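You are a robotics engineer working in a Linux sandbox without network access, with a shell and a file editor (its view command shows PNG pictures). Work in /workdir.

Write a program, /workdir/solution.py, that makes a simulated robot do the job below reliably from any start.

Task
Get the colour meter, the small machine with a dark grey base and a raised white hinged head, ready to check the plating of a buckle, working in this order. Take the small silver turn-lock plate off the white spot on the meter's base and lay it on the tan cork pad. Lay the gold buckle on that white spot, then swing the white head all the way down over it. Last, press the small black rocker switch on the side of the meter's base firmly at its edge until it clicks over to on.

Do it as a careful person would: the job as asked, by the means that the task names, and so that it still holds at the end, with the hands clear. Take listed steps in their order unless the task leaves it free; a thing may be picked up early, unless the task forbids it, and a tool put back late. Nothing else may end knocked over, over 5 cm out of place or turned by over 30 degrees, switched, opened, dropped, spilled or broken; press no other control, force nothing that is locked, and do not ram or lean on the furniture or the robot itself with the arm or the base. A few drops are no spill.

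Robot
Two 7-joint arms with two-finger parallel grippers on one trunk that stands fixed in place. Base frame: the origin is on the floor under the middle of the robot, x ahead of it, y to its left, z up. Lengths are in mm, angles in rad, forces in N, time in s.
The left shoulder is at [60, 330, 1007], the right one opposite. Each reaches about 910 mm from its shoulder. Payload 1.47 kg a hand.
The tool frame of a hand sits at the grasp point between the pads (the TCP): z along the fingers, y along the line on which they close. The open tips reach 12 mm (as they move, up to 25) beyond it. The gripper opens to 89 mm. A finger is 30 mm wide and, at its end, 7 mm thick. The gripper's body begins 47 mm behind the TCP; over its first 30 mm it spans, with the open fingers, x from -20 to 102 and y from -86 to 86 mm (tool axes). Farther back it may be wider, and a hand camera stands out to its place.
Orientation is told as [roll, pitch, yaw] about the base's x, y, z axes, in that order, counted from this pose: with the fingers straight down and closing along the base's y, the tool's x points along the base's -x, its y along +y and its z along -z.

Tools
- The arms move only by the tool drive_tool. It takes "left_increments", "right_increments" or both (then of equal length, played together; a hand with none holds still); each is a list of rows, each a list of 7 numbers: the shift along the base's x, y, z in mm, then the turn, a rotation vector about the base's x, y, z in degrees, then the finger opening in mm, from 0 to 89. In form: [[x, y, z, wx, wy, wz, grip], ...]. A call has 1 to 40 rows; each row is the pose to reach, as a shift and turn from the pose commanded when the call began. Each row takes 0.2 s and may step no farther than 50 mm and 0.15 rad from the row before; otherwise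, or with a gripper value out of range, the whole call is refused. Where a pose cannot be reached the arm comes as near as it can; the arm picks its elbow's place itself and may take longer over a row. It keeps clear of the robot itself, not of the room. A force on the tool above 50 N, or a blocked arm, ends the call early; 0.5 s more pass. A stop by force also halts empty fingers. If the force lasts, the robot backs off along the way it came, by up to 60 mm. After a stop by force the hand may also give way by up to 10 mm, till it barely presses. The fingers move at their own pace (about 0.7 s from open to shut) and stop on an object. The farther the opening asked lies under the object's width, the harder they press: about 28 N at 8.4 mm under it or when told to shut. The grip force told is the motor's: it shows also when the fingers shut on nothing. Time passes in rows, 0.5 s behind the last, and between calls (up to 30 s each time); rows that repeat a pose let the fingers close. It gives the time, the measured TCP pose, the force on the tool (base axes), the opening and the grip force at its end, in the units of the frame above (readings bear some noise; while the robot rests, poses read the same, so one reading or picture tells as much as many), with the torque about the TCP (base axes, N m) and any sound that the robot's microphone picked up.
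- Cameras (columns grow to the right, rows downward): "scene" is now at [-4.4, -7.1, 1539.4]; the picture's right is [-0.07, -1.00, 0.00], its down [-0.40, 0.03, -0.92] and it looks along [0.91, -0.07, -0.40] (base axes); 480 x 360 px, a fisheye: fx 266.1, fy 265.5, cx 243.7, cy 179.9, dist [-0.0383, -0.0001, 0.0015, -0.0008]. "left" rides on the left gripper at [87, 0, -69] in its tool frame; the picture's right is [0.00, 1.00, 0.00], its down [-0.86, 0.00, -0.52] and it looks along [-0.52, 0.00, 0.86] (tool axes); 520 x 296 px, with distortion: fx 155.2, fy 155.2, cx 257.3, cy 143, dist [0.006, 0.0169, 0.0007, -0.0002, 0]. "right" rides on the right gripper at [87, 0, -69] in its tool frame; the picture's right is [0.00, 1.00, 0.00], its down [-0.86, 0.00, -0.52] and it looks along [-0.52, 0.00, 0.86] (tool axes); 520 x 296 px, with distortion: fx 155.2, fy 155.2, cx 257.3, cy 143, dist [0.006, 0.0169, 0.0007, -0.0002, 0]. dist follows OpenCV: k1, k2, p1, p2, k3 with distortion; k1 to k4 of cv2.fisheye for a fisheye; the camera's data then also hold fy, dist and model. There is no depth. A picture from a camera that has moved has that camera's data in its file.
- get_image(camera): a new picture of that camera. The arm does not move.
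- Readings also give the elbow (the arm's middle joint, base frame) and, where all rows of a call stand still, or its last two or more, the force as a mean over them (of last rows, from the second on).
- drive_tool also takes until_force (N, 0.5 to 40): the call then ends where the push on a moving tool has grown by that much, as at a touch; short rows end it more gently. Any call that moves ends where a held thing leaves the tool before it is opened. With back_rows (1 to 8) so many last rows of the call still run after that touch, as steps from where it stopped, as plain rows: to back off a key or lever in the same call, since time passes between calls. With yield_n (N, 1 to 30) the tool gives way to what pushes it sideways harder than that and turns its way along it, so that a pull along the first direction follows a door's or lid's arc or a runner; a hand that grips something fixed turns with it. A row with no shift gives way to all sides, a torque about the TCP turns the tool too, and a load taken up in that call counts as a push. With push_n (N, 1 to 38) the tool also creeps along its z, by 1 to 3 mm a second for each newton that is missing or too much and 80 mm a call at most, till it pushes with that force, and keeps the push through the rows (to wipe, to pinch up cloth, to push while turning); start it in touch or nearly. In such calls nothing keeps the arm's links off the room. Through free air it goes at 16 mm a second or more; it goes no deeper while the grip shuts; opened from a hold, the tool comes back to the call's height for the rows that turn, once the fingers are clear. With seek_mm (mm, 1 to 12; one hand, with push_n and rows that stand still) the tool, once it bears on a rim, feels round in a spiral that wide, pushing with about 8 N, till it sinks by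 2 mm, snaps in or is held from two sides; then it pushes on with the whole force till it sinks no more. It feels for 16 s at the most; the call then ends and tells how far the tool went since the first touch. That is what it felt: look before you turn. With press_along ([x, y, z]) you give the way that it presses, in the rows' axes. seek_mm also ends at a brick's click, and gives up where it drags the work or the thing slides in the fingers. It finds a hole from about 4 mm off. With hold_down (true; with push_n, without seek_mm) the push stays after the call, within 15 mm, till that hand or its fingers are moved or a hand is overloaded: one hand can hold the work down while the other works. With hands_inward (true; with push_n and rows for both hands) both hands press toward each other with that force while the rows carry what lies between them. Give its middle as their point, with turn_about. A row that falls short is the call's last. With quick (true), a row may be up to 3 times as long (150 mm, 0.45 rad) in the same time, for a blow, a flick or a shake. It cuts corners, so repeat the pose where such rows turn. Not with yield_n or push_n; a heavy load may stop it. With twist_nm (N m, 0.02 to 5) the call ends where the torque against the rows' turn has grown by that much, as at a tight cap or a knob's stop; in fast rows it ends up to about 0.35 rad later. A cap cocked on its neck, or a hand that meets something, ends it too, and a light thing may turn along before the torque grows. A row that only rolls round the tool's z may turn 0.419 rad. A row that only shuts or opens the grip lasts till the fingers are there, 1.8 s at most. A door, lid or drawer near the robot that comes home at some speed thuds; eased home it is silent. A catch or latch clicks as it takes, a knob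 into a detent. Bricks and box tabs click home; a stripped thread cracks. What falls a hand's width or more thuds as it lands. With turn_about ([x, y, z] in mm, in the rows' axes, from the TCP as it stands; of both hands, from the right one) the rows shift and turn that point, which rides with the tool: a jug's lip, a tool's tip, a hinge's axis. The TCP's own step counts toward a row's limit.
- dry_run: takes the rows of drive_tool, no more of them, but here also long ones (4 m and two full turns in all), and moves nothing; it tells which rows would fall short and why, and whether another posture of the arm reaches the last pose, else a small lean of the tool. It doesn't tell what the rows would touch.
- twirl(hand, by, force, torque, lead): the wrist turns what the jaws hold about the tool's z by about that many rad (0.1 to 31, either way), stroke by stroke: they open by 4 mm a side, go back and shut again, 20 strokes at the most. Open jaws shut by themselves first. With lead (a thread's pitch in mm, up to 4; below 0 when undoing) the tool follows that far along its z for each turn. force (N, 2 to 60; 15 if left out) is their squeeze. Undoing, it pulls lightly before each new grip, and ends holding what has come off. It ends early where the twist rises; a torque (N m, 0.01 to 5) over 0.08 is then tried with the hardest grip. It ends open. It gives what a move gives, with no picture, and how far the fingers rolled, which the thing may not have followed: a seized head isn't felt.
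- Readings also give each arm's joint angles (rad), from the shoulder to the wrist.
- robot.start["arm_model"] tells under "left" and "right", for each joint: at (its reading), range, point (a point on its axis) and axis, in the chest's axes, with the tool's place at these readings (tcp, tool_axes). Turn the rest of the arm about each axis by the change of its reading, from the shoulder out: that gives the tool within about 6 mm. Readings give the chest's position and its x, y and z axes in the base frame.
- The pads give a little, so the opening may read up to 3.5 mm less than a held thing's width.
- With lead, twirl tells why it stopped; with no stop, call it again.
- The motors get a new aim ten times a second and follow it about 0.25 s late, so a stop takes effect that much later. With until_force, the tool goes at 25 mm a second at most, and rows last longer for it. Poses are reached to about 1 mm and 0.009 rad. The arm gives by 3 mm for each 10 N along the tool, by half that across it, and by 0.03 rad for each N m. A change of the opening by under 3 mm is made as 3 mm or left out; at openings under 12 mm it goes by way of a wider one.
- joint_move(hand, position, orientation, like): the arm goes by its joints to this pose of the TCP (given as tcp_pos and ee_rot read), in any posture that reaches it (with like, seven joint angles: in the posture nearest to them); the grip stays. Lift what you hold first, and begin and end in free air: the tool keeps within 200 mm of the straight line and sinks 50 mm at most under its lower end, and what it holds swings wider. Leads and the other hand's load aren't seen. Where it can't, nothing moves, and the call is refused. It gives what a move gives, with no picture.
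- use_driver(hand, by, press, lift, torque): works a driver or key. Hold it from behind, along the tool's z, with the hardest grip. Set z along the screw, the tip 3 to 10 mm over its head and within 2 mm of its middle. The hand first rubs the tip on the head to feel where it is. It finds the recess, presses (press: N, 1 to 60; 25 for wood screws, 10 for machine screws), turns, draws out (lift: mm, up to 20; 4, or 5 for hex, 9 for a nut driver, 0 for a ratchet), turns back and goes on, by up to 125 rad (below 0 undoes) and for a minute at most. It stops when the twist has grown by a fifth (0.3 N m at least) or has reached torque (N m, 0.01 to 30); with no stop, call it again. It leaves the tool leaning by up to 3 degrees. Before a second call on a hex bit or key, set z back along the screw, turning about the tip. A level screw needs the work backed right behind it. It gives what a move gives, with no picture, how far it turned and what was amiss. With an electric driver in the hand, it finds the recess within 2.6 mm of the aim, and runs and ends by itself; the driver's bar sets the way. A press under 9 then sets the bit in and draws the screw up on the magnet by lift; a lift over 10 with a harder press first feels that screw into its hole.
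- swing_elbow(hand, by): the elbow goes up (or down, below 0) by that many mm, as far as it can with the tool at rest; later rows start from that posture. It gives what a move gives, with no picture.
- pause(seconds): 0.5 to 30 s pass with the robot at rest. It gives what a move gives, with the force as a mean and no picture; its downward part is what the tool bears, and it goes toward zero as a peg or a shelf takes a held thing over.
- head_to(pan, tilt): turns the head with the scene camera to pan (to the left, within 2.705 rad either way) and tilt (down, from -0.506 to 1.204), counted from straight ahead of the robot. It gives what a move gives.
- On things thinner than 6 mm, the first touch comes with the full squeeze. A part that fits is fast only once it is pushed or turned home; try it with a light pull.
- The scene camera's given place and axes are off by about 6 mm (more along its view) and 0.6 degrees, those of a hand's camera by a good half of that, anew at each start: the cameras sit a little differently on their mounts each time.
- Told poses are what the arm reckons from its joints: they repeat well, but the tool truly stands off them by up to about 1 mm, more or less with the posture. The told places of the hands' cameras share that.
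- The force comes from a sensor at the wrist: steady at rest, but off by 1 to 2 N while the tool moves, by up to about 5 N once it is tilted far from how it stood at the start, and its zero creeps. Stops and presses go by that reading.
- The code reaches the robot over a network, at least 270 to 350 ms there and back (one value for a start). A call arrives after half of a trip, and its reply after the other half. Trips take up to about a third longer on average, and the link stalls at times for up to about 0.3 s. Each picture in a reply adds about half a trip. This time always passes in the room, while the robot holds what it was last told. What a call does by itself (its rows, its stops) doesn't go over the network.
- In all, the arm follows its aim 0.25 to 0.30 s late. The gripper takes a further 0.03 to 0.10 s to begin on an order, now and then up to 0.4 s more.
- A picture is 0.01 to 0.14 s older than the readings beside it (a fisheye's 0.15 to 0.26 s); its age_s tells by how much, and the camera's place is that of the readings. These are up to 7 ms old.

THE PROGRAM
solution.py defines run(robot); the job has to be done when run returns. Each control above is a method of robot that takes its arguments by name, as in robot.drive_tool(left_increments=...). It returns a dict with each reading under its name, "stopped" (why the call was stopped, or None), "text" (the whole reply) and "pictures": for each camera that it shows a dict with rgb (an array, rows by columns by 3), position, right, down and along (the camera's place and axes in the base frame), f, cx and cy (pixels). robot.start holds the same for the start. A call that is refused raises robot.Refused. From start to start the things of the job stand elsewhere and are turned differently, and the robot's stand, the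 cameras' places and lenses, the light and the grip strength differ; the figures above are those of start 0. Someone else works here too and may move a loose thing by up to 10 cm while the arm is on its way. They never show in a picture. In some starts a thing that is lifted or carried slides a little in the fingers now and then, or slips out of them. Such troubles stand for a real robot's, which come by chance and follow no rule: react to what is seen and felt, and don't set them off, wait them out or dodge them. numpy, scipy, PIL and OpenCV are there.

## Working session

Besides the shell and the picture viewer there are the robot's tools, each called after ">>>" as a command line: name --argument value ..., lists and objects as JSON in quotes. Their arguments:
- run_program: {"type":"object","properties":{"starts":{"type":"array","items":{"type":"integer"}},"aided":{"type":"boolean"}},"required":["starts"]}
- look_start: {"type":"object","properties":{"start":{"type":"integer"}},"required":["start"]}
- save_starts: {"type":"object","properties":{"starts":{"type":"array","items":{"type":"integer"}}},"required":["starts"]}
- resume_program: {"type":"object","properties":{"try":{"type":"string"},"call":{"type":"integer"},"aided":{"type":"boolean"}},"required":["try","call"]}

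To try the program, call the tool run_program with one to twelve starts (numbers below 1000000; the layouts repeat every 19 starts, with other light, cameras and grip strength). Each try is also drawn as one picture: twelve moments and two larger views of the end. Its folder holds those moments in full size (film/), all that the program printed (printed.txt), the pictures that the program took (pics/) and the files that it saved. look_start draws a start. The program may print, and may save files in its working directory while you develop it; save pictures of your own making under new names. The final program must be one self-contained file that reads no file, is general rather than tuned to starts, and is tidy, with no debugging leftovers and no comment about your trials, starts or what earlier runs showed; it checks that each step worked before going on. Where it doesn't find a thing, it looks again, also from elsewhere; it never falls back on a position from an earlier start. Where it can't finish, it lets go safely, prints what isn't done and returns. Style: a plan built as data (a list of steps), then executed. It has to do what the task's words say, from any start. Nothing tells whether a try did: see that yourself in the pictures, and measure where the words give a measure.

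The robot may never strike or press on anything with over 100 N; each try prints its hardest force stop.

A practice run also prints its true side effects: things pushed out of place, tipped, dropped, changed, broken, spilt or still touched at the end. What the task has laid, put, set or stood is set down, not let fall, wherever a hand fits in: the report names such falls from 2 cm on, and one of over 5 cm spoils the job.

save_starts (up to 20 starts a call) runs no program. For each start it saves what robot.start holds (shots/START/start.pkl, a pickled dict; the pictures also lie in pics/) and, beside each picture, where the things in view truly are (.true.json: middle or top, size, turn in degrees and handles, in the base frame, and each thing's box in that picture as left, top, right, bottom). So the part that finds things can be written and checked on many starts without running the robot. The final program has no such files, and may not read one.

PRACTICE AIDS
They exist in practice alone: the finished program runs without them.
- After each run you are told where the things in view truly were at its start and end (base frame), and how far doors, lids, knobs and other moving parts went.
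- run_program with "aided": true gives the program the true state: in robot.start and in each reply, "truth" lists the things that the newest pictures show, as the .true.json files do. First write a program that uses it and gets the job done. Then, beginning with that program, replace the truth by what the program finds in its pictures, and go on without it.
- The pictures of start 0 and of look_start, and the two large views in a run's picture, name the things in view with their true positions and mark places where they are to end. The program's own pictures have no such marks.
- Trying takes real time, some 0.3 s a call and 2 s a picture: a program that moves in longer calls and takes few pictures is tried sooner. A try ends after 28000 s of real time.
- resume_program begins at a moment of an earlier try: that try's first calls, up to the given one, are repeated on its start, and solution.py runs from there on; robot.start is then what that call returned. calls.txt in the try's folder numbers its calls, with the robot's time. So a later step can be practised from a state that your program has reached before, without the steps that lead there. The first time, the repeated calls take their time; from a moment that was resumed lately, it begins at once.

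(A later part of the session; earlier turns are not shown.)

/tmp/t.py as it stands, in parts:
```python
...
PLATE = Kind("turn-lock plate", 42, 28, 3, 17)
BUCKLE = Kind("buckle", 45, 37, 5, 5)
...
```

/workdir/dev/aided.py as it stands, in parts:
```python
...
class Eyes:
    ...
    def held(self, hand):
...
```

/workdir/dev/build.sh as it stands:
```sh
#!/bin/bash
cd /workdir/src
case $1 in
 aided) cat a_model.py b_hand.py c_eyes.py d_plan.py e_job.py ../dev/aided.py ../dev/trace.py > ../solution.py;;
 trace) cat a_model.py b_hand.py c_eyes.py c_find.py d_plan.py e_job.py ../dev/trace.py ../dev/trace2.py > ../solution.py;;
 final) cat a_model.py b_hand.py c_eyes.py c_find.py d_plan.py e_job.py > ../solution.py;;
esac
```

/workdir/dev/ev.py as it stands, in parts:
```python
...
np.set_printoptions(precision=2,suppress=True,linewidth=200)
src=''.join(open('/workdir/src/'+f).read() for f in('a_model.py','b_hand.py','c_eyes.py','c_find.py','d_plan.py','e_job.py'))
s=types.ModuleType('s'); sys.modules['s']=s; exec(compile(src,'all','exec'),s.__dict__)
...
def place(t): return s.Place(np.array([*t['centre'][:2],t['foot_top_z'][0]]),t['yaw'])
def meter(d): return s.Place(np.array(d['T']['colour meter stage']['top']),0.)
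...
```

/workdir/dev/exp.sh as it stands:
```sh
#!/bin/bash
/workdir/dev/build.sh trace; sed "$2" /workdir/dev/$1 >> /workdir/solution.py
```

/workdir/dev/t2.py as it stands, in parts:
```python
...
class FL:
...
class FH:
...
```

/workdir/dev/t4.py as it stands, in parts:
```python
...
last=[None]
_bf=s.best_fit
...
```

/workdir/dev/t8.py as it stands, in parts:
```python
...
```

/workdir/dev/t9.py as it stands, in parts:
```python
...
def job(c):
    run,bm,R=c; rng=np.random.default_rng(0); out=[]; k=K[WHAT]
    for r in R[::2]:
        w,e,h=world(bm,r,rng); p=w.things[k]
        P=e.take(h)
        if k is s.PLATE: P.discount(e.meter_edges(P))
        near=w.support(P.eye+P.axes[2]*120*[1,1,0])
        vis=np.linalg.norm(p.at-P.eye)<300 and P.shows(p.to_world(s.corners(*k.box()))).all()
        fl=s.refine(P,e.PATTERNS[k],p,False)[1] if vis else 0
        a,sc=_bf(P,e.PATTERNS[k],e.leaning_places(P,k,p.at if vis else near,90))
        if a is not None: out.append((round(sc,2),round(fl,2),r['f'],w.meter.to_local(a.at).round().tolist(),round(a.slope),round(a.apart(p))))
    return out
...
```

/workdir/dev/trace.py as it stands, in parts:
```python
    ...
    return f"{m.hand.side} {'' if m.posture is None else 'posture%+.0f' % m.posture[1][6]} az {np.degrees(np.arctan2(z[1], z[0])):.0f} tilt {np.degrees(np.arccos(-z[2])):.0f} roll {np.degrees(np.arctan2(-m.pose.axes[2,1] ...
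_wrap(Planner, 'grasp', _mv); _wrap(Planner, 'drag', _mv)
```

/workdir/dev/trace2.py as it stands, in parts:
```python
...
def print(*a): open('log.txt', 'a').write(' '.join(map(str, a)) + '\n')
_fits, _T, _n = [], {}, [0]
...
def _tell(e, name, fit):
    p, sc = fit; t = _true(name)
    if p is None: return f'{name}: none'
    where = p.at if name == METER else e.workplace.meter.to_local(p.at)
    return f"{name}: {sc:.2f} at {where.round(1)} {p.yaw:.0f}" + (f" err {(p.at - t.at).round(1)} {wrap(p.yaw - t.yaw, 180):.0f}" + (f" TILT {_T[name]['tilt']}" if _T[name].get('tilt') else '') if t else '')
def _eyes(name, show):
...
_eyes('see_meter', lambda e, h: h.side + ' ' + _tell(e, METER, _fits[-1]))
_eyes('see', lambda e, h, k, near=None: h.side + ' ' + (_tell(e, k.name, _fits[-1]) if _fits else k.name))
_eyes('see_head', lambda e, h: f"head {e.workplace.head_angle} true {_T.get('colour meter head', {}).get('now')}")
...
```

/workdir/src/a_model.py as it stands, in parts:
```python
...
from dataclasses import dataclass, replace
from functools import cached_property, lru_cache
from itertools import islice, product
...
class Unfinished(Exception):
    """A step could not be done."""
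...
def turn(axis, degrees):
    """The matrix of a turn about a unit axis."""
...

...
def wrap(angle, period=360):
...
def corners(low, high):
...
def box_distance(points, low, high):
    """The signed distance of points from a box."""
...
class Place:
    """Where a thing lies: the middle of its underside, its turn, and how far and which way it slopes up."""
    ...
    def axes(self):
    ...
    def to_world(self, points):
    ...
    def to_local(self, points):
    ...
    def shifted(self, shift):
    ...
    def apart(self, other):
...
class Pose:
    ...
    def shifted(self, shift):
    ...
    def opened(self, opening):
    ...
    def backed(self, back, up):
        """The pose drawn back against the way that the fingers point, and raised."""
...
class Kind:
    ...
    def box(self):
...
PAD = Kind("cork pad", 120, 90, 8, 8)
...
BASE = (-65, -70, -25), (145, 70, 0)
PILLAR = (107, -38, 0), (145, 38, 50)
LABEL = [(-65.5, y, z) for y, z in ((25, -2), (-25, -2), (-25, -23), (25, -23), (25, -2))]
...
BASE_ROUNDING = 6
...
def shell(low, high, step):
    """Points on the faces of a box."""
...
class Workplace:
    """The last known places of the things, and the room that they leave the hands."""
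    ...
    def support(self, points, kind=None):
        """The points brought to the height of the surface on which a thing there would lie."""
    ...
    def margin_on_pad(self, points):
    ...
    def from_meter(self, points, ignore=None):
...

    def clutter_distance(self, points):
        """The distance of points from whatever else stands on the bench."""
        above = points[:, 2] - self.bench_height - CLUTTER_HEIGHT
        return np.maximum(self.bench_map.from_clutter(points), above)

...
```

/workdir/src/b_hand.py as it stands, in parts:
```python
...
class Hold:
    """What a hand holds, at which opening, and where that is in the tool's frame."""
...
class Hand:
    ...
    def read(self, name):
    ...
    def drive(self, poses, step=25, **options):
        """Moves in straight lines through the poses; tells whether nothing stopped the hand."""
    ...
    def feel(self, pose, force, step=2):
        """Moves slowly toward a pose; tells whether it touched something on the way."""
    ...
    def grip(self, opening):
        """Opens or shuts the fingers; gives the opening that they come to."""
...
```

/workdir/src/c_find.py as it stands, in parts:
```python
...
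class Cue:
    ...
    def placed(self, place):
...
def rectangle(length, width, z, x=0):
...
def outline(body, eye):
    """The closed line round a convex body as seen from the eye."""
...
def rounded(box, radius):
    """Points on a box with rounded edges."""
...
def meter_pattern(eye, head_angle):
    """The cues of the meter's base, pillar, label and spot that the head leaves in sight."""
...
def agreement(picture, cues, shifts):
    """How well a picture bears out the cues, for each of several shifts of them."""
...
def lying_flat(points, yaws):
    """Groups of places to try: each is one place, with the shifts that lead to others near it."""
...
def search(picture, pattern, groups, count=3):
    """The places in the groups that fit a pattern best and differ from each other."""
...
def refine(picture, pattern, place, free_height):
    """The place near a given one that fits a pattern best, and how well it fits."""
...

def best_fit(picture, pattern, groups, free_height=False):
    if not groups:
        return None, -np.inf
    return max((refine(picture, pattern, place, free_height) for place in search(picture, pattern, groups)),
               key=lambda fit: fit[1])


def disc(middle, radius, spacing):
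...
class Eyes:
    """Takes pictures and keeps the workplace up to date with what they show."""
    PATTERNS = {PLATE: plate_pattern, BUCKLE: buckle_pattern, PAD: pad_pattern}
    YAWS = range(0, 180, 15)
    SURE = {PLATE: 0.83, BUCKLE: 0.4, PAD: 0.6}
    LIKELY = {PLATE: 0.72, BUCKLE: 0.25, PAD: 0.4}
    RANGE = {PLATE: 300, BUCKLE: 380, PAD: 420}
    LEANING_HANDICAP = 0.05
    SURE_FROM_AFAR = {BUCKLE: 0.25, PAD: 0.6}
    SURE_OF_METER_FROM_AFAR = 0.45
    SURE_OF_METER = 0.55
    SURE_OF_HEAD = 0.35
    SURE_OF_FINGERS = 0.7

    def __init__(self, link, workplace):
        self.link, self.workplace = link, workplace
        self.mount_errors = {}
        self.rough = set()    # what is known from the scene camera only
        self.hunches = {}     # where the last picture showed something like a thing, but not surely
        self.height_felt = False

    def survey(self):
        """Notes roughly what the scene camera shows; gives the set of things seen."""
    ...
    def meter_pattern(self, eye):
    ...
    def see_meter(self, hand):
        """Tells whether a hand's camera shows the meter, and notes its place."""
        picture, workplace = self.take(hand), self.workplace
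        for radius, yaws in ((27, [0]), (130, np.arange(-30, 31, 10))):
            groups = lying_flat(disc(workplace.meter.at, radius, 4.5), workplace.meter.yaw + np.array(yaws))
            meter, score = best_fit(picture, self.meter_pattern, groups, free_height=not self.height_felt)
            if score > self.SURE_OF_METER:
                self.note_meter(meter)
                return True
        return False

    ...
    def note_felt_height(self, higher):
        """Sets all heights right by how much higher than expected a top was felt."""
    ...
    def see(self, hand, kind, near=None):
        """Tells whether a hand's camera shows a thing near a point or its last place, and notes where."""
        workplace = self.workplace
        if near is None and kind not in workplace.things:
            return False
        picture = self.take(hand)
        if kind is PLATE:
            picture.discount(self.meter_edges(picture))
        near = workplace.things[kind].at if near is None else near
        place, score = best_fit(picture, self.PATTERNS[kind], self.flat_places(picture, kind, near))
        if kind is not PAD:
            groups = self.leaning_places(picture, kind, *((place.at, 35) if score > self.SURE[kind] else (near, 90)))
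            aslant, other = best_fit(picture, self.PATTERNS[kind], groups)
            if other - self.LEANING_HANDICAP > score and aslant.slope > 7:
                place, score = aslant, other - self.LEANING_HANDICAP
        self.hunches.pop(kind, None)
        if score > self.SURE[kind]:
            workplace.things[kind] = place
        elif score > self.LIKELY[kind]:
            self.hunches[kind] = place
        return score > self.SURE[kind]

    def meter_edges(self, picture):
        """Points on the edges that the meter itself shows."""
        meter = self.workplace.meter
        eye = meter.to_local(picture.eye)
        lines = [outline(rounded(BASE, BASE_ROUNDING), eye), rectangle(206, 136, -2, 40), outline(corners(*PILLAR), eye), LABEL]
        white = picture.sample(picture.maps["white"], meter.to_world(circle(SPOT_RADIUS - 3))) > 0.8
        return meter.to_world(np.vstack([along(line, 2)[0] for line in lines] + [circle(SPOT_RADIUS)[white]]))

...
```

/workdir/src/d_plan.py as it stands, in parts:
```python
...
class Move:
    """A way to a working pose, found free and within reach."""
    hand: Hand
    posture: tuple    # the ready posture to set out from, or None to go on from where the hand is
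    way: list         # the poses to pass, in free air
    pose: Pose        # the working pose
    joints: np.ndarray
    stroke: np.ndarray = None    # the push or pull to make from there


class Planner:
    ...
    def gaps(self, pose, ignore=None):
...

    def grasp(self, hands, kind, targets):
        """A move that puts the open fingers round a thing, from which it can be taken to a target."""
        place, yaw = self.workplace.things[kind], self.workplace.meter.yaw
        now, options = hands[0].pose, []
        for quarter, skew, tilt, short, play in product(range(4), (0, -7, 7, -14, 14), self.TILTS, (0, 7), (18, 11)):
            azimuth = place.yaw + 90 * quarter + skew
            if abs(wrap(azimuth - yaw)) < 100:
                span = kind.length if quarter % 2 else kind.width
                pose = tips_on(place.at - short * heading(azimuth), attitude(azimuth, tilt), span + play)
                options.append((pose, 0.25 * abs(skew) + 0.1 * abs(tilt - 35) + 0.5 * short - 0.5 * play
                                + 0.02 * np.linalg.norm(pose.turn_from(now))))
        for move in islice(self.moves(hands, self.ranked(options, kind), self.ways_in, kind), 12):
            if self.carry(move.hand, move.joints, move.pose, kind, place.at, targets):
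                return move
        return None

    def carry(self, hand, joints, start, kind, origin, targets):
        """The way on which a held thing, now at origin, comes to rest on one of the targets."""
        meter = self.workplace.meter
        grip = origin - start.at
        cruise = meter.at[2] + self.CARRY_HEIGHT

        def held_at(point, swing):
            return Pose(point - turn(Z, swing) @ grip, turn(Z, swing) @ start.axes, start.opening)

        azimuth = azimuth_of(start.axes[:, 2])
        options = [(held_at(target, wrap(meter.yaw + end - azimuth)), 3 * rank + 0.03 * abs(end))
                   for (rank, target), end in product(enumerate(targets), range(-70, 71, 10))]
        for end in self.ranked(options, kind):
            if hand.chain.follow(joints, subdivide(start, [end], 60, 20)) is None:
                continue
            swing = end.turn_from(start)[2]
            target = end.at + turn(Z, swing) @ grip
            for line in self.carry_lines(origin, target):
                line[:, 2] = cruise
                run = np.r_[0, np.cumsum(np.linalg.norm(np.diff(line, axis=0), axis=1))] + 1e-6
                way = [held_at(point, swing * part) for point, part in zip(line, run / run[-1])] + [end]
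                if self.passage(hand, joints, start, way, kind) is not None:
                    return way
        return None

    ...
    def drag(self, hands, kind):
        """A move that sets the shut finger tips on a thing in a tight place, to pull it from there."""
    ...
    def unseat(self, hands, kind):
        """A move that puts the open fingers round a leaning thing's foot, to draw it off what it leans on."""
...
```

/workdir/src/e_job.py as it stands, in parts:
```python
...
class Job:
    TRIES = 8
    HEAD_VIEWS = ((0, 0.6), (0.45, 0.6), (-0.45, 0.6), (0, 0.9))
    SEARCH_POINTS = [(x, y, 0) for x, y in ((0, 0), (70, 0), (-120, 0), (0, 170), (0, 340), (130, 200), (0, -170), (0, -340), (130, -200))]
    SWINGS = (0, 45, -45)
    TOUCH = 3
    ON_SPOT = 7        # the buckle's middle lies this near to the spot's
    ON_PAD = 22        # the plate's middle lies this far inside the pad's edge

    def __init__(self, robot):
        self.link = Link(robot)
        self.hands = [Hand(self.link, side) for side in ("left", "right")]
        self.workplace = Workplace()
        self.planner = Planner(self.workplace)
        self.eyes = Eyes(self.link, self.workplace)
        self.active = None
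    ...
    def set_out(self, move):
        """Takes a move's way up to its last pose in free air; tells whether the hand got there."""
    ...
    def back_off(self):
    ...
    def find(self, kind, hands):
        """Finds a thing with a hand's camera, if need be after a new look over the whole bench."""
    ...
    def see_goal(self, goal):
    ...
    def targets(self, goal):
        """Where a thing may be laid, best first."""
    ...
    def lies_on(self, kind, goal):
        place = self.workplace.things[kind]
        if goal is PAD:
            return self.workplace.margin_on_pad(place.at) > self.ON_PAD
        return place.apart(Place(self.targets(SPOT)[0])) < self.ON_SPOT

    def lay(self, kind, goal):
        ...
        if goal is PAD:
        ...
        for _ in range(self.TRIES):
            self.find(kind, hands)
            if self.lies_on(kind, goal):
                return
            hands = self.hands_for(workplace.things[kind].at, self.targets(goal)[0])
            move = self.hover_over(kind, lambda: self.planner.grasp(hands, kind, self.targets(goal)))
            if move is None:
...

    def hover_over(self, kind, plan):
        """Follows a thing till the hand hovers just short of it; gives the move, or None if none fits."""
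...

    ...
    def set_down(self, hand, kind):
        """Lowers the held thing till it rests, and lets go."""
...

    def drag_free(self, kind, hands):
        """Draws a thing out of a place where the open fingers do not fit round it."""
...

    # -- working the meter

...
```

View /workdir/pics/z.png

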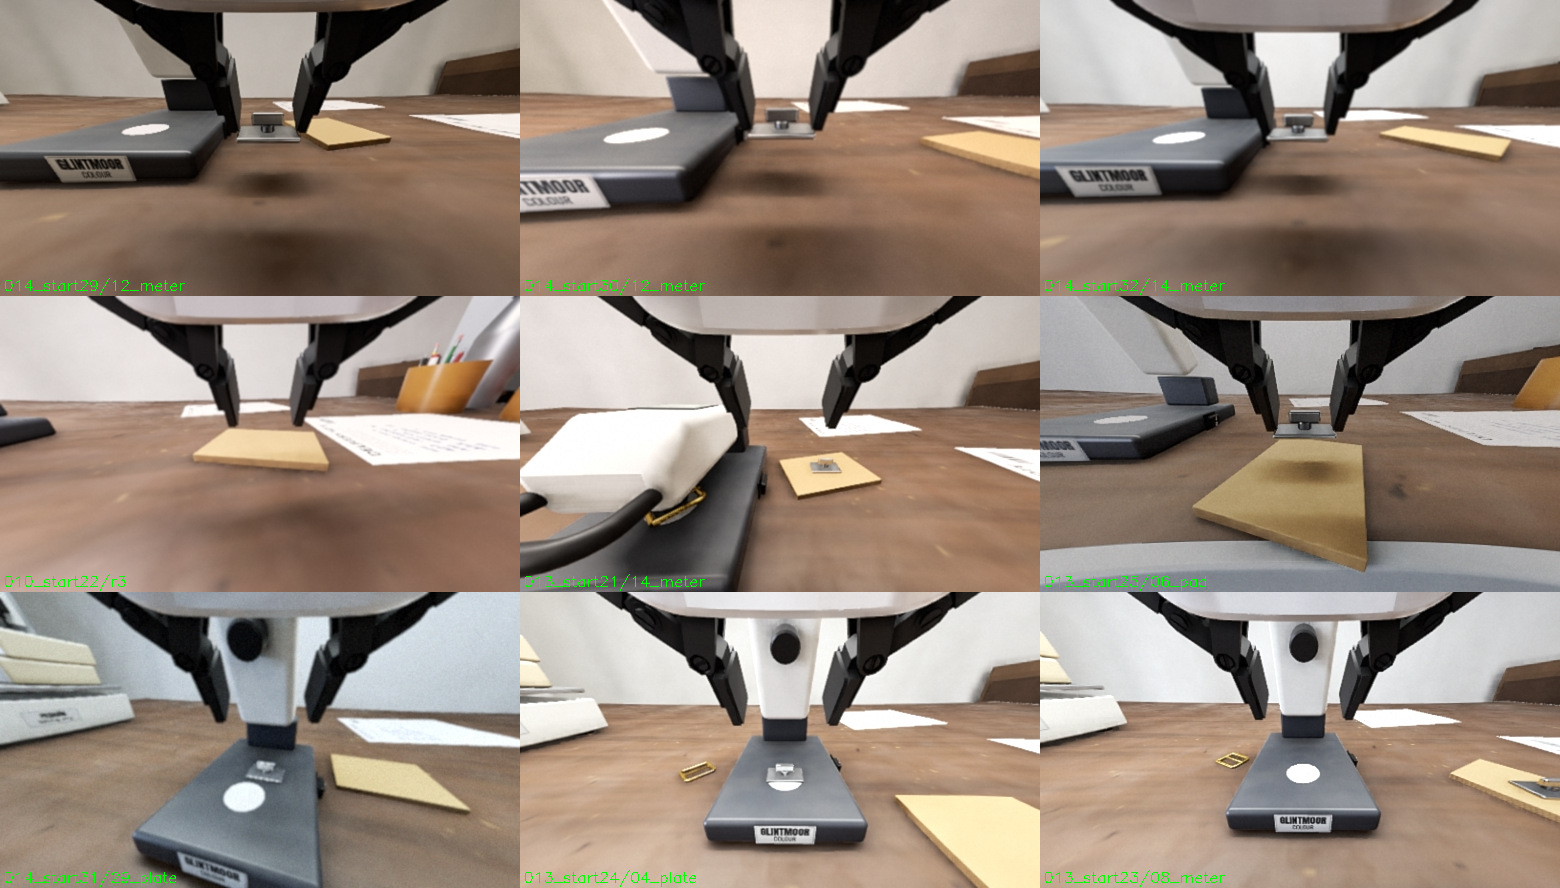

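```bash
cd /workdir && cat > dev/ed.py <<'E'
def sub(f,a,b):
    f='/workdir/src/'+f; s=open(f).read(); assert s.count(a)==1,(f,a,s.count(a)); open(f,'w').write(s.replace(a,b))
def between(f,a,b,new):
    f='/workdir/src/'+f; s=open(f).read(); i=s.index(a); j=s.index(b,i); open(f,'w').write(s[:i]+new+s[j:])
A,B,C,F,P,J='a_model.py','b_hand.py','c_eyes.py','c_find.py','d_plan.py','e_job.py'
E
cd dev && python - <<'E'
from ed import *
sub(A,'''    def clutter_distance(self''','''    def props(self, kind, place):
        """Tells whether a thing could lean as placed: with its foot on the bench, and touching the meter or the pad."""
        underside = place.to_world(shell(*np.multiply(kind.box(), (1, 1, 0)), 3))
        gap = self.from_meter(underside).min()
        if PAD in self.things:
            gap = min(gap, box_distance(self.things[PAD].to_local(underside), *PAD.box()).min())
        return 7 < place.slope < 75 and abs(gap) < 3.5 and abs(underside[:, 2].min() - self.bench_height) < 3.5

    def clutter_distance(self''')
sub(F,'''def best_fit(picture, pattern, groups, free_height=False):
    if not groups:
        return None, -np.inf
    return max((refine(picture, pattern, place, free_height) for place in search(picture, pattern, groups)),
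               key=lambda fit: fit[1])
''','''def best_fit(picture, pattern, groups, free_height=False, possible=lambda place: True):
    fits = [refine(picture, pattern, place, free_height) for place in search(picture, pattern, groups)] if groups else []
    return max((fit for fit in fits if possible(fit[0])), key=lambda fit: fit[1], default=(None, -np.inf))
''')
sub(F,'''            aslant, other = best_fit(picture, self.PATTERNS[kind], groups)
            if other - self.LEANING_HANDICAP > score and aslant.slope > 7:''','''            aslant, other = best_fit(picture, self.PATTERNS[kind], groups, possible=partial(workplace.props, kind))
            if other - self.LEANING_HANDICAP > score:''')
sub(A,'cached_property, lru_cache','cached_property, lru_cache, partial')
sub(F,'''        lines = [outline(rounded(BASE, BASE_ROUNDING), eye), rectangle(206, 136, -2, 40), outline(corners(*PILLAR), eye), LABEL]
''','''        lines = [outline(rounded(BASE, BASE_ROUNDING), eye), rectangle(206, 136, -2, 40), outline(corners(*PILLAR), eye)]
        lines += [LABEL, *(np.add(LABEL[:2], depth * Z) for depth in range(-4, -20, -4))]
''')
E
sed -i 's/e.leaning_places(P,k,p.at if vis else near,90))/e.leaning_places(P,k,p.at if vis else near,90),possible=lambda q:w.props(k,q))/' t9.py; time python t9.py p;  python t9.py b; python t8.py
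```

```text
98 [0.46 0.64 0.76 0.82]
elsewhere
(np.float64(0.82), 0, '013_start25/06_pad.pkl', [-3.0, -188.0, -20.0], 18, 89)
(np.float64(0.76), np.float64(1.06), '013_start26/04_plate.pkl', [-66.0, 7.0, -8.0], 74, 66)
same
101 [0.09 0.11 0.19 0.25]
elsewhere
same
08_right.pkl True [0.66 0.94] (array([ 10.9, -79.8, -10.9]), 86, 47, 81) 4.5s
09_right.pkl True [0.74 1.1 ] (array([ 10.6, -79.5, -10.9]), 88, 46, 93) 4.7s
10_right.pkl True [0.8  1.19] (array([ 11.2, -79.4, -10.9]), 88, 45, 86) 4.6s
11_right.pkl False [0.56 0.8 ] (array([  6.5, -79.8,  -9. ]), 268, 45, 86) 4.4s
12_right.pkl False [0.56 0.67] None 3.6s
13_right.pkl False [0.72 0.63] (array([ 6., 16.,  0.]), 133, 0, 0) 3.6s
17_right.pkl True [0.66 1.21] (array([ 11.5, -79.4, -10.9]), 89, 45, 89) 4.9s
22_right.pkl True [0.7  1.16] (array([  8.4, -79.9, -10.9]), 89, 44, 94) 4.5s
23_right.pkl True [0.76 1.18] (array([ 10.3, -80. , -10.9]), 88, 47, 89) 4.5s
24_right.pkl False [0.56 0.83] (array([  7. , -79.3,  -9. ]), 266, 44, 87) 4.4s
25_right.pkl False [0.55 0.68] None 3.9s
26_right.pkl False [0.76 0.67] (array([ 12.3, -17.7,   0. ]), 59, 0, 0) 3.9s
real	1m30.105s
user	2m52.197s
sys	0m0.570s
```

```bash
cd /workdir/dev && python - <<'E'
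from ed import *
sub(P,'''    stroke: np.ndarray = None    # the push or pull to make from there
''','''    stroke: np.ndarray = None    # the push or pull to make from there, if any
''')
sub(P,'''    def grasp(self, hands, kind, targets):''','''    def reach_for(self, hands, kind, targets):
        """A move to take a thing or, failing that, to draw it to where it can be taken."""
        leans = self.workplace.things[kind].slope > 0
        return (self.unseat(hands, kind) if leans else self.grasp(hands, kind, targets)) or self.drag(hands, kind)

    def grasp(self, hands, kind, targets):''')
between(J,'''            move = self.hover_over(kind, lambda: self.planner.grasp''','''        self.find(kind, hands)
        if not self.lies_on''','''            move = self.hover_over(hands, kind, goal)
            if move.stroke is not None:
                self.draw_out(move, kind)
            elif self.take(move, kind) and self.carry(move.hand, kind, goal):
                self.set_down(move.hand, kind)
            self.back_off()
            self.see_goal(goal)
''')
between(J,'''    def hover_over(self''','''    def carry(self''','''    def hover_over(self, hands, kind, goal):
        """Follows a thing till a hand hovers just short of it; gives the move that the hand is on."""
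        for _ in range(self.TRIES):
            move, before = self.planner.reach_for(hands, kind, self.targets(goal)), self.workplace.things[kind]
            if move is None:
                break
            if not (self.set_out(move) and self.eyes.see(move.hand, kind)):
                self.back_off()
                self.find(kind, [move.hand])
                continue
            now = self.workplace.things[kind]
            pose = move.pose.shifted(now.at - before.at)
            if (now.apart(before) < 5 and abs(wrap(now.yaw - before.yaw, 180)) < 8 and abs(now.slope - before.slope) < 10
                    and self.planner.gaps(pose, kind)[0] >= self.planner.TIGHTEST - 1):
                return replace(move, pose=pose)
        raise Unfinished(f"no hand could be brought to the {kind.name}")

    def touch_down(self, move):
        """Lowers the finger tips; tells whether they came to rest about where the move has them."""
        hand, pose = move.hand, move.pose
        return not hand.feel(pose.shifted(9 * Z), self.TOUCH, 25) and hand.feel(pose.shifted(-9 * Z), self.TOUCH)

    def take(self, move, kind):
        """Sets the finger tips down beside a thing and grips it; tells whether it is held."""
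        hand, pose = move.hand, move.pose
        if not self.touch_down(move):
            return False
        higher = hand.pose.at[2] - pose.at[2]
        hand.drive([hand.pose.shifted(0.8 * Z)])
        width = hand.grip(0)
        if not any(-3.5 < width - span < 5 for span in (kind.length, kind.width)):
            hand.grip(pose.opening)
            return False
        self.eyes.note_felt_height(higher)
        offset = hand.pose.axes.T @ (self.workplace.things[kind].at - hand.pose.at)
        hand.holding = Hold(kind, width, offset * (1, 0, 1))
        return True

    def draw_out(self, move, kind):
        """Draws a thing into the open: between the fingers if they come open, or else under their tips."""
        hand, place = move.hand, self.workplace.things[kind]
        if not self.touch_down(move):
            return
        if move.pose.opening:
            hand.drive([hand.pose.shifted(Z)])
            hand.grip(0)
            hand.drive([hand.pose.shifted(move.stroke + Z)], 8, until_force=5)
            hand.grip(move.pose.opening)
        else:
            hand.drive([hand.pose.shifted(move.stroke)], 4, push_n=4, press_along=[0, 0, -1])
            hand.drive([hand.pose.backed(6, 8)])
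        self.workplace.things[kind] = Place(self.workplace.support(place.at + move.stroke), place.yaw)

    def still_held(self, hand):
        """Tells whether the fingers hold their thing, and notes where it is or was last."""
        hold, pose = hand.holding, hand.pose
        point = self.workplace.support(pose.at + pose.axes @ hold.offset)
        self.workplace.things[hold.kind] = replace(self.workplace.things[hold.kind], at=point)
        if hand.read("width") < self.EMPTY:
            hand.holding = None
        return hand.holding is not None

''')
between(J,'''    def drag_free(self''','''    # -- working the meter''','')
sub(J,'''    TOUCH = 3
''','''    TOUCH = 3
    EMPTY = 2          # shut fingers with nothing between them stand nearer than this
''')
sub(J,'''        place = self.workplace.things[kind]
        if goal is PAD:
            return self.workplace.margin''','''        place = self.workplace.things[kind]
        if place.slope:
            return False
        if goal is PAD:
            return self.workplace.margin''')
E
grep -h "held thing" ../runs/01*/trace.txt | sed 's/.* w=\([-0-9.]*\) .*/\1/' | tr '\n' ' '
cat > t10.py <<'E'
from t4 import *
from t4 import _bf
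for run,n in (('020_start36',17),('020_start37',17),('020_start38',24),('015_start34',17),('015_start35',17)):
    fs=sorted(glob.glob(f'/workdir/runs/{run}/*.pkl')); l=FL(); w=s.Workplace(); e=s.Eyes(l,w); l.d=L(fs[0]); e.survey()
    l.d=L(fs[1]); e.see_meter(FH(l.d)); w.head_angle=1.5
    l.d=L(fs[-1]); P=e.take(FH(l.d)); m,sc=_bf(P,e.meter_pattern,s.lying_flat(s.disc(w.meter.at,27,4.5),[0]))
    pts=s.disc(m.at,130,4.5); wrong=_bf(P,e.meter_pattern,s.lying_flat(pts[np.linalg.norm(pts-m.at,axis=1)>25],range(-30,31,10)),possible=lambda p:p.apart(m)>8)
    print(fs[-1][-30:],round(sc,2),round(wrong[1],2),[(c.map,len(c.points),round(s.agreement(P,[c.placed(m)],np.zeros((1,3)))[0]/abs(c.weight),2)) for c in e.meter_pattern(m.to_local(P.eye))])
E
python t10.py | sed 's/np.float64//g'
```

```text
0.0 0.0 0.0 /runs/020_start36/17_right.pkl 0.57 0.34 [('edges', 65, (0.37)), ('edges', 26, (0.13)), ('edges', 28, (0.67)), ('edges', 11, (0.47)), ('grey', 52, (0.93)), ('grey', 51, (-0.09)), ('white', 37, (0.0)), ('white', 33, (0.0))]
/runs/020_start37/17_right.pkl 0.56 0.35 [('edges', 63, (0.35)), ('edges', 26, (0.22)), ('edges', 28, (0.66)), ('edges', 11, (0.4)), ('grey', 51, (0.93)), ('grey', 50, (-0.1)), ('white', 37, (0.0)), ('white', 33, (0.0))]
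/runs/020_start38/24_right.pkl 0.55 0.38 [('edges', 65, (0.35)), ('edges', 26, (0.19)), ('edges', 28, (0.74)), ('edges', 11, (0.5)), ('grey', 53, (0.76)), ('grey', 51, (-0.05)), ('white', 37, (0.0)), ('white', 37, (0.0))]
/runs/015_start34/21_right.pkl 0.63 0.4 [('edges', 64, (0.38)), ('edges', 26, (0.28)), ('edges', 28, (0.79)), ('edges', 9, (0.52)), ('grey', 51, (0.91)), ('grey', 50, (-0.06)), ('white', 37, (0.0)), ('white', 33, (0.0))]
/runs/015_start35/19_right.pkl 0.64 0.37 [('edges', 64, (0.36)), ('edges', 26, (0.28)), ('edges', 28, (0.75)), ('edges', 8, (0.6)), ('grey', 51, (0.97)), ('grey', 50, (-0.08)), ('white', 37, (0.0)), ('white', 37, (0.0))]
```

```bash
cd /workdir/dev && python - <<'E'
from ed import *
sub(F,'''    SURE_OF_METER = 0.55
''','''    SURE_OF_METER = 0.55
    SURE_OF_SHUT_METER = 0.46
''')
sub(F,'''            if score > self.SURE_OF_METER:
''','''            if score > (self.SURE_OF_METER if workplace.head_angle > 30 else self.SURE_OF_SHUT_METER):
''')
E
sed -i "s/_wrap(Planner, 'grasp', _mv); _wrap(Planner, 'drag', _mv)/_wrap(Planner, 'grasp', _mv); _wrap(Planner, 'drag', _mv); _wrap(Planner, 'unseat', _mv)/" trace.py
python - <<'E'
s=open('/workdir/dev/trace2.py').read()
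s=s.replace('''{p.yaw:.0f}" + (f" err''','''{p.yaw:.0f}" + (f" slope {p.slope:.0f} up {p.uphill:.0f}" if p.slope else '') + (f" err''')
s=s.replace('''_eyes('see', lambda e, h, k, near=None: h.side + ' ' + (_tell(e, k.name, _fits[-1]) if _fits else k.name))''','''_eyes('see', lambda e, h, k, near=None: h.side + ' ' + (_tell(e, k.name, _fits[-1] if _fits[-1][1] - .05 > _fits[0][1] else _fits[0]) if _fits else k.name))''')
s=s.replace("f\"{name}: {sc:.2f} at {where.round(1)}","f\"{name[-6:]}: {sc:.2f} at {where.round().astype(int)}").replace("(p.at - t.at).round(1)","(p.at - t.at).round().astype(int)")
open('/workdir/dev/trace2.py','w').write(s)
E
cat > drops.py <<'E'

_carry, _left = Job.carry, {PLATE: NP, BUCKLE: NB}
_rng = []
def _drop(self, hand, kind, goal):
    if not _rng: _rng.append(np.random.default_rng(int(abs(sum(self.link.robot.start['left_tcp_pos'])) * 100)))
    rng, w = _rng[0], self.workplace
    if _left[kind] <= 0: return _carry(self, hand, kind, goal)
    _left[kind] -= 1
    side = -1 if kind is PLATE else 1
    if kind is PLATE and rng.random() < PADP:
        p = w.things[PAD]; d = (w.meter.at - p.at) * [1, 1, 0]; d = turn(Z, rng.uniform(-25, 25)) @ d / np.linalg.norm(d); off = rng.uniform(-2, 16)
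        pts = p.at + np.arange(120)[:, None] * d; t = pts[np.argmin(abs(w.margin_on_pad(pts) + off))] + 8 * Z; tag = f'pad {off:.0f}'
    else:
        off, x = rng.uniform(-1, 20), rng.uniform(-30, 45); t = w.meter.to_world((x, side * (70 + off), 0)); tag = f'x {x:.0f} off {off:.0f}'
    start = hand.pose.opened(hand.holding.width); origin = start.at + start.axes @ hand.holding.offset
    way = self.planner.carry(hand, hand.read('joint angles'), start, kind, origin, [t])
    if way is None: print('no way', tag); return _carry(self, hand, kind, goal)
    hand.drive([p.opened(0) for p in way[:-1]], 20)
    if self.still_held(hand):
        hand.grip(hand.holding.width + 5); hand.holding = None
    print('DROP', kind.name, tag)
    return False
Job.carry = _drop
Job.TRIES = 16
PLAN = PLAN[:3]
E
./exp.sh drops.py 's/NP/3/;s/NB/2/;s/PADP/0.25/'
```

```text
(no output)
```

>>> run_program --starts '[39,40,41,42]' --aided true

```text
start 39: the program ran to its end; ended at 556 s after 192 calls; force stops 0; side effects: none; picture: runs/021_start39/film.png
truly, at the start (base frame, mm): turn-lock plate middle [585.0, -50.0, 1033.0], turned -90.0 degrees; cork pad middle [520.0, -382.0, 1004.0], turned 103.0 degrees; buckle middle [683.0, 333.0, 1002.0], turned 75.0 degrees; colour meter stage top [585.0, -50.0, 1025.0], turned 180.0 degrees; colour meter head middle [651.0, -50.0, 1148.0], turned to 64.5 degrees (shut 0.0, open 65.0)
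truly, at the end (base frame, mm): turn-lock plate middle [560.0, -156.0, 1008.0], turned -180.0 degrees; cork pad middle [520.0, -382.0, 1004.0], turned 103.0 degrees; buckle middle [683.0, 333.0, 1002.0], turned 75.0 degrees; colour meter stage top [585.0, -50.0, 1025.0], turned 180.0 degrees; colour meter head middle [651.0, -50.0, 1148.0], turned to 64.2 degrees (shut 0.0, open 65.0); sample key middle [553.0, 466.0, 1050.0], slid to -0.0 (shut 0.0, open 2.0); counting scale tare key middle [553.0, 438.0, 1050.0], slid to -0.0 (shut 0.0, open 2.0); order sheet middle [650.0, -630.0, 1000.0], its own corners [[530.0, -767.0, 1000.0], [739.0, -789.0, 1000.0], [770.0, -493.0, 1000.0], [561.0, -471.0, 1000.0]], 100% lying open; counting scale middle [680.0, 570.0, 1040.0], turned -90.0 degrees; counting scale pan middle [708.0, 570.0, 1099.0], slid to 0.5 (shut -2.0, open 12.0)
truly, parts that move: colour meter head turns from 0 (shut) to 65 (open) degrees: 64.5 at the start, 64.2 to 64.5 on the way, 64.2 at the end; sample key slides from 0 (shut) to 2 (open) mm: -0 at the start, -0 to -0 on the way, -0 at the end; counting scale tare key slides from 0 (shut) to 2 (open) mm: -0 at the start, -0 to -0 on the way, -0 at the end; counting scale pan slides from -2 (shut) to 12 (open) mm: 0.5 at the start, 0.5 to 0.5 on the way, 0.5 at the end; colour meter switch turns from -7 (shut) to 7 (open) degrees: -7 at the start, -7 to -7 on the way, -7 at the end

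start 40: the program ran to its end; ended at 1262 s after 393 calls; force stops 0; side effects: none; picture: runs/021_start40/film.png
truly, at the start (base frame, mm): turn-lock plate middle [635.0, 50.0, 1033.0], turned -90.0 degrees; cork pad middle [723.0, -112.0, 1004.0], turned 105.0 degrees; buckle middle [533.0, 200.0, 1002.0], turned -23.0 degrees; colour meter stage top [635.0, 50.0, 1025.0], turned 180.0 degrees; colour meter head middle [701.0, 50.0, 1148.0], turned to 64.5 degrees (shut 0.0, open 65.0)
truly, at the end (base frame, mm): turn-lock plate middle [634.0, -49.0, 1008.0], turned -180.0 degrees; cork pad middle [733.0, -132.0, 1004.0], turned 117.0 degrees; buckle middle [533.0, 200.0, 1002.0], turned -23.0 degrees; colour meter stage top [635.0, 50.0, 1025.0], turned 180.0 degrees; colour meter head middle [701.0, 50.0, 1148.0], turned to 63.9 degrees (shut 0.0, open 65.0)
truly, parts that move: colour meter head turns from 0 (shut) to 65 (open) degrees: 64.5 at the start, 63.9 to 64.5 on the way, 63.9 at the end; counting scale tare key slides from 0 (shut) to 2 (open) mm: -0 at the start, -0 to -0 on the way, -0 at the end; sample key slides from 0 (shut) to 2 (open) mm: -0 at the start, -0 to -0 on the way, -0 at the end; colour meter switch turns from -7 (shut) to 7 (open) degrees: -7 at the start, -7 to -7 on the way, -7 at the end; counting scale pan slides from -2 (shut) to 12 (open) mm: 0.5 at the start, 0.5 to 0.5 on the way, 0.5 at the end

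start 41: the program ran to its end; ended at 1189 s after 385 calls; force stops 0; side effects: none; picture: runs/021_start41/film.png
truly, at the start (base frame, mm): turn-lock plate middle [735.0, 50.0, 1033.0], turned -90.0 degrees; cork pad middle [772.0, -286.0, 1004.0], turned 69.0 degrees; buckle middle [611.0, 164.0, 1002.0], turned -163.0 degrees; colour meter stage top [735.0, 50.0, 1025.0], turned 180.0 degrees; colour meter head middle [801.0, 50.0, 1148.0], turned to 64.5 degrees (shut 0.0, open 65.0)
truly, at the end (base frame, mm): cork pad middle [772.0, -286.0, 1004.0], turned 69.0 degrees; buckle middle [611.0, 164.0, 1002.0], turned -163.0 degrees; colour meter stage top [735.0, 50.0, 1025.0], turned -180.0 degrees; colour meter head middle [801.0, 50.0, 1148.0], turned to 64.1 degrees (shut 0.0, open 65.0)
truly, parts that move: colour meter head turns from 0 (shut) to 65 (open) degrees: 64.5 at the start, 64.1 to 64.5 on the way, 64.1 at the end; counting scale tare key slides from 0 (shut) to 2 (open) mm: -0 at the start, -0 to -0 on the way, -0 at the end; sample key slides from 0 (shut) to 2 (open) mm: -0 at the start, -0 to -0 on the way, -0 at the end; colour meter switch turns from -7 (shut) to 7 (open) degrees: -7 at the start, -7 to -6.9 on the way, -7 at the end; counting scale pan slides from -2 (shut) to 12 (open) mm: 0.5 at the start, 0.5 to 0.5 on the way, 0.5 at the end

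start 42: the program ran to its end; ended at 423 s after 128 calls; force stops 0; side effects: none; picture: runs/021_start42/film.png
truly, at the start (base frame, mm): turn-lock plate middle [685.0, 100.0, 1033.0], turned -90.0 degrees; cork pad middle [675.0, -172.0, 1004.0], turned -152.0 degrees; buckle middle [750.0, 217.0, 1002.0], turned -119.0 degrees; colour meter stage top [685.0, 100.0, 1025.0], turned -180.0 degrees; colour meter head middle [751.0, 100.0, 1148.0], turned to 64.5 degrees (shut 0.0, open 65.0)
truly, at the end (base frame, mm): turn-lock plate middle [709.0, -95.0, 1014.0], turned -80.0 degrees; cork pad middle [675.0, -172.0, 1004.0], turned -153.0 degrees; buckle middle [750.0, 217.0, 1002.0], turned -119.0 degrees; colour meter stage top [685.0, 100.0, 1025.0], turned 180.0 degrees; colour meter head middle [751.0, 100.0, 1148.0], turned to 64.3 degrees (shut 0.0, open 65.0)
truly, parts that move: colour meter head turns from 0 (shut) to 65 (open) degrees: 64.5 at the start, 64.3 to 64.5 on the way, 64.3 at the end; counting scale tare key slides from 0 (shut) to 2 (open) mm: -0 at the start, -0 to -0 on the way, -0 at the end; sample key slides from 0 (shut) to 2 (open) mm: -0 at the start, -0 to -0 on the way, -0 at the end; colour meter switch turns from -7 (shut) to 7 (open) degrees: -7 at the start, -7 to -7 on the way, -7 at the end; counting scale pan slides from -2 (shut) to 12 (open) mm: 0.5 at the start, 0.5 to 0.5 on the way, 0.5 at the end
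```

```bash
cd /workdir && for s in 39 42; do echo == $s; grep -v "mount\|felt\|rk pad\| meter" runs/021_start$s/log.txt | cut -c1-150 | head -42; done
```

```text
== 39
  [5] t=31.9 MISS right  plate: 0.31 at [ -37 -112  -25] -4 err [ -40 -112  -26] 86 (0.6s)
  [6] t=47.1 right  plate: 1.39 at [2 0 0] 92 err [ 0  0 -1] 2 (0.9s)
   grasp right  az 2 tilt 35 roll -0 w 60 way 1 gaps [12. 25.] 0.4s
  [7] t=50.2 right  plate: 1.35 at [3 0 0] 90 err [ 1  0 -1] 0 (0.8s)
DROP turn-lock plate x 43 off 6
  [9] t=65.7 right  plate: 1.32 at [ 34 -95 -13] 90 slope 29 up 78 err [-1  3 12] -0 TILT 32 (2.3s)
   unseat right posture+3 az 78 tilt 8 roll -0 w 54 way 1 gaps [12. 25.] 0.2s
  [10] t=83.6 right  plate: 1.19 at [ 36 -93 -14] 88 slope 37 up 81 err [ 2  5 10] -2 TILT 32 (2.2s)
  [12] t=99.9 right  plate: 1.20 at [  28 -142  -25] 82 err [1 1 0] 2 (0.8s)
   grasp right  az 82 tilt 35 roll -0 w 46 way 1 gaps [12. 25.] 0.3s
  [13] t=104.5 right  plate: 1.22 at [  28 -141  -25] 80 err [1 2 0] 0 (0.8s)
DROP turn-lock plate x -12 off 6
  [15] t=120.0 right  plate: 1.18 at [ -2 -85 -25] -3 err [ 0 -2  0] -3 (2.2s)
   grasp NONE 0.3s
   drag right posture-3 az -0 tilt 35 roll -75 w 0 way 1 gaps [14. 25.] 1.1s
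  [16] t=137.7 right  plate: 1.02 at [ -2 -83 -25] 3 err [0 1 0] 3 (1.9s)
  [18] t=152.9 right  plate: 1.30 at [  -4 -131  -25] -1 err [0 2 0] -1 (0.7s)
   grasp right  az -1 tilt 35 roll -0 w 46 way 1 gaps [12. 25.] 0.4s
  [19] t=158.9 right  plate: 1.19 at [  -5 -132  -25] -2 err [-1  1  0] -2 (0.9s)
DROP turn-lock plate x -24 off 12
  [21] t=173.2 MISS right  plate: 0.62 at [  -9 -111  -25] -4 err [13 -5  8] -4 TILT 130 (2.2s)
  [22] t=178.2 MISS right  plate: 0.70 at [  -9 -112  -25] -1 err [13 -6  8] -1 TILT 130 (2.2s)
  [23] t=194.4 MISS right  plate: 0.78 at [ -26 -103  -25] -1 err [-4  3  8] -1 TILT 130 (2.4s)
  [24] t=210.5 MISS right  plate: 0.70 at [  -8 -109  -25] -2 err [15 -4  8] -2 TILT 130 (2.4s)
  [25] t=226.4 right  plate: 0.87 at [ -26 -102  -25] -2 err [-4  4  8] -2 TILT 130 (2.1s)
   grasp right  az 88 tilt 35 roll -0 w 60 way 1 gaps [12. 25.] 0.4s
  [26] t=231.9 MISS right  plate: 0.80 at [-149 -121  -25] 92 err [-127  -14    8] -88 TILT 130 (2.2s)
  [27] t=236.7 right  plate: 0.90 at [ -27 -102  -25] 3 err [-5  4  8] 3 TILT 130 (1.7s)
   grasp right  az 93 tilt 35 roll -0 w 60 way 1 gaps [12. 25.] 0.3s
  [28] t=241.2 right  plate: 0.89 at [-157 -103  -25] 89 err [-135    4    8] 89 TILT 130 (1.0s)
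   grasp right  az 89 tilt 35 roll -0 w 46 way 1 gaps [12. 25.] 0.4s
  [29] t=245.3 MISS right  plate: 0.64 at [-25 -96 -25] 15 err [-2  9  8] 15 TILT 130 (0.8s)
  [30] t=248.5 right  plate: 0.93 at [-25 -99 -25] 2 err [-3  6  8] 2 TILT 130 (1.9s)
   grasp right  az 92 tilt 38 roll -0 w 60 way 1 gaps [11. 25.] 0.4s
  [31] t=253.6 right  plate: 0.86 at [-147 -113  -25] 90 err [-125   -6    8] 90 TILT 130 (1.0s)
   grasp right  az 90 tilt 35 roll -0 w 46 way 1 gaps [12. 25.] 0.4s
  [32] t=257.6 MISS right  plate: 0.73 at [-17 -93 -25] -1 err [ 6 13  8] -1 TILT 130 (0.8s)
  [33] t=260.9 right  plate: 0.90 at [ -27 -101  -25] 4 err [-4  4  8] 4 TILT 130 (1.9s)
   grasp right  az 94 tilt 38 roll -0 w 60 way 1 gaps [12. 25.] 0.3s
  [34] t=265.9 MISS right  plate: 0.78 at [-145 -113  -25] 94 err [-123   -7    8] -86 TILT 130 (2.4s)
  [35] t=270.9 MISS right  plate: 0.76 at [-130  -87  -25] 91 err [-108   19    8] -89 TILT 130 (2.3s)
  [36] t=287.1 right  plate: 0.84 at [ -28 -110  -25] 164 err [-6 -4  8] -16 TILT 130 (0.8s)
== 42
  [5] t=23.4 MISS right  plate: 0.80 at [ -8 -38   0] 89 err [-10 -37   0] -1 (2.0s)
  [6] t=29.6 right  plate: 1.27 at [3 1 0] 90 err [2 1 0] 0 (1.0s)
   grasp right  az 0 tilt 35 roll -0 w 60 way 1 gaps [12. 25.] 0.4s
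  [7] t=32.9 right  plate: 1.29 at [3 0 0] 91 err [2 1 0] 1 (0.9s)
DROP turn-lock plate pad 4
  [9] t=48.6 right  plate: 1.15 at [  33 -192  -25] 117 err [7 4 0] 17 TILT 16 (2.4s)
   grasp right posture+3 az 41 tilt 35 roll -0 w 60 way 1 gaps [12. 25.] 0.3s
  [10] t=67.9 right  plate: 1.28 at [  22 -202  -16] 95 slope 19 up -71 err [-4 -7  9] -5 TILT 16 (2.2s)
   unseat right  az 94 tilt 16 roll -0 w 46 way 1 gaps [12. 25.] 0.3s
  [11] t=74.0 MISS right  plate: 0.72 at [  32 -184  -25] 9 err [ 6 12  0] 89 TILT 16 (1.9s)
  !! 77.6 drive_tool right None None  REACH
  [12] t=77.6 right  plate: 1.16 at [  26 -205  -16] 100 slope 19 up -66 err [  0 -10   9] 0 TILT 16 (2.2s)
   unseat right posture-3 az -51 tilt 25 roll -0 w 62 way 1 gaps [ 4. 25.] 0.5s
  !! 81.9 drive_tool right None None  REACH
  [13] t=92.3 right  plate: 1.01 at [  32 -199  -25] 106 err [ 6 -3  0] 6 TILT 16 (1.8s)
   grasp right  az 16 tilt 35 roll -0 w 60 way 1 gaps [ 4. 25.] 0.3s
  [14] t=98.3 right  plate: 1.37 at [  22 -199  -16] 101 slope 16 up -83 err [-4 -3  9] 1 TILT 16 (2.2s)
   unseat right posture+3 az 97 tilt 35 roll -0 w 49 way 1 gaps [12. 25.] 0.3s
  [15] t=116.4 MISS right  plate: 0.62 at [  29 -182  -25] 8 err [ 4 14  0] 88 TILT 16 (1.8s)
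  !! 119.9 drive_tool right None None  REACH
  [16] t=119.9 MISS right  plate: 0.66 at [  30 -185  -25] 9 err [ 5 11  0] 89 TILT 16 (2.0s)
  !! 123.7 drive_tool right None None  REACH
  [17] t=134.2 right  plate: 1.42 at [  27 -197  -20] 279 slope 18 up 264 err [ 1 -1  5] -1 TILT 16 (2.1s)
   unseat NONE 1.3s
   drag right  az -0 tilt 35 roll -15 w 0 way 1 gaps [14. 25.] 1.2s
  [18] t=140.7 right  plate: 0.98 at [  35 -196  -25] 112 err [9 0 0] 12 TILT 16 (2.0s)
   grasp right posture+3 az 36 tilt 26 roll -0 w 60 way 1 gaps [12. 25.] 0.3s
  [19] t=158.7 right  plate: 1.34 at [  22 -200  -16] 98 slope 16 up -83 err [-3 -4  9] -2 TILT 16 (2.3s)
   unseat right  az 97 tilt 25 roll -0 w 47 way 1 gaps [12. 25.] 0.3s
  [20] t=164.7 MISS right  plate: 0.63 at [ -32 -202  -25] 151 err [-58  -6   0] 51 TILT 16 (2.1s)
  !! 168.3 drive_tool right None None  REACH
  [21] t=168.3 MISS right  plate: 0.63 at [ -32 -199  -25] 152 err [-58  -3   0] 52 TILT 16 (2.0s)
  !! 171.9 drive_tool right None None  REACH
  [22] t=182.3 right  plate: 1.09 at [  34 -192  -25] 118 err [8 4 0] 18 TILT 16 (2.1s)
   grasp right posture+3 az 35 tilt 26 roll -0 w 60 way 1 gaps [12. 25.] 0.3s
  [23] t=201.7 right  plate: 1.37 at [  25 -197  -20] -76 slope 15 up -101 err [-1 -1  5] 4 TILT 16 (2.3s)
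   unseat NONE 1.2s
   drag right posture-3 az -0 tilt 35 roll -0 w 0 way 1 gaps [14. 25.] 1.2s
  [24] t=222.1 right  plate: 1.00 at [  37 -195  -25] 118 err [11  1  0] 18 TILT 16 (2.3s)
   grasp right posture+3 az 35 tilt 31 roll -0 w 60 way 1 gaps [12. 25.] 0.3s
  [25] t=240.5 right  plate: 1.36 at [  26 -197  -20] 102 slope 14 up -89 err [ 0 -1  6] 2 TILT 16 (2.1s)
   unseat NONE 1.4s
```

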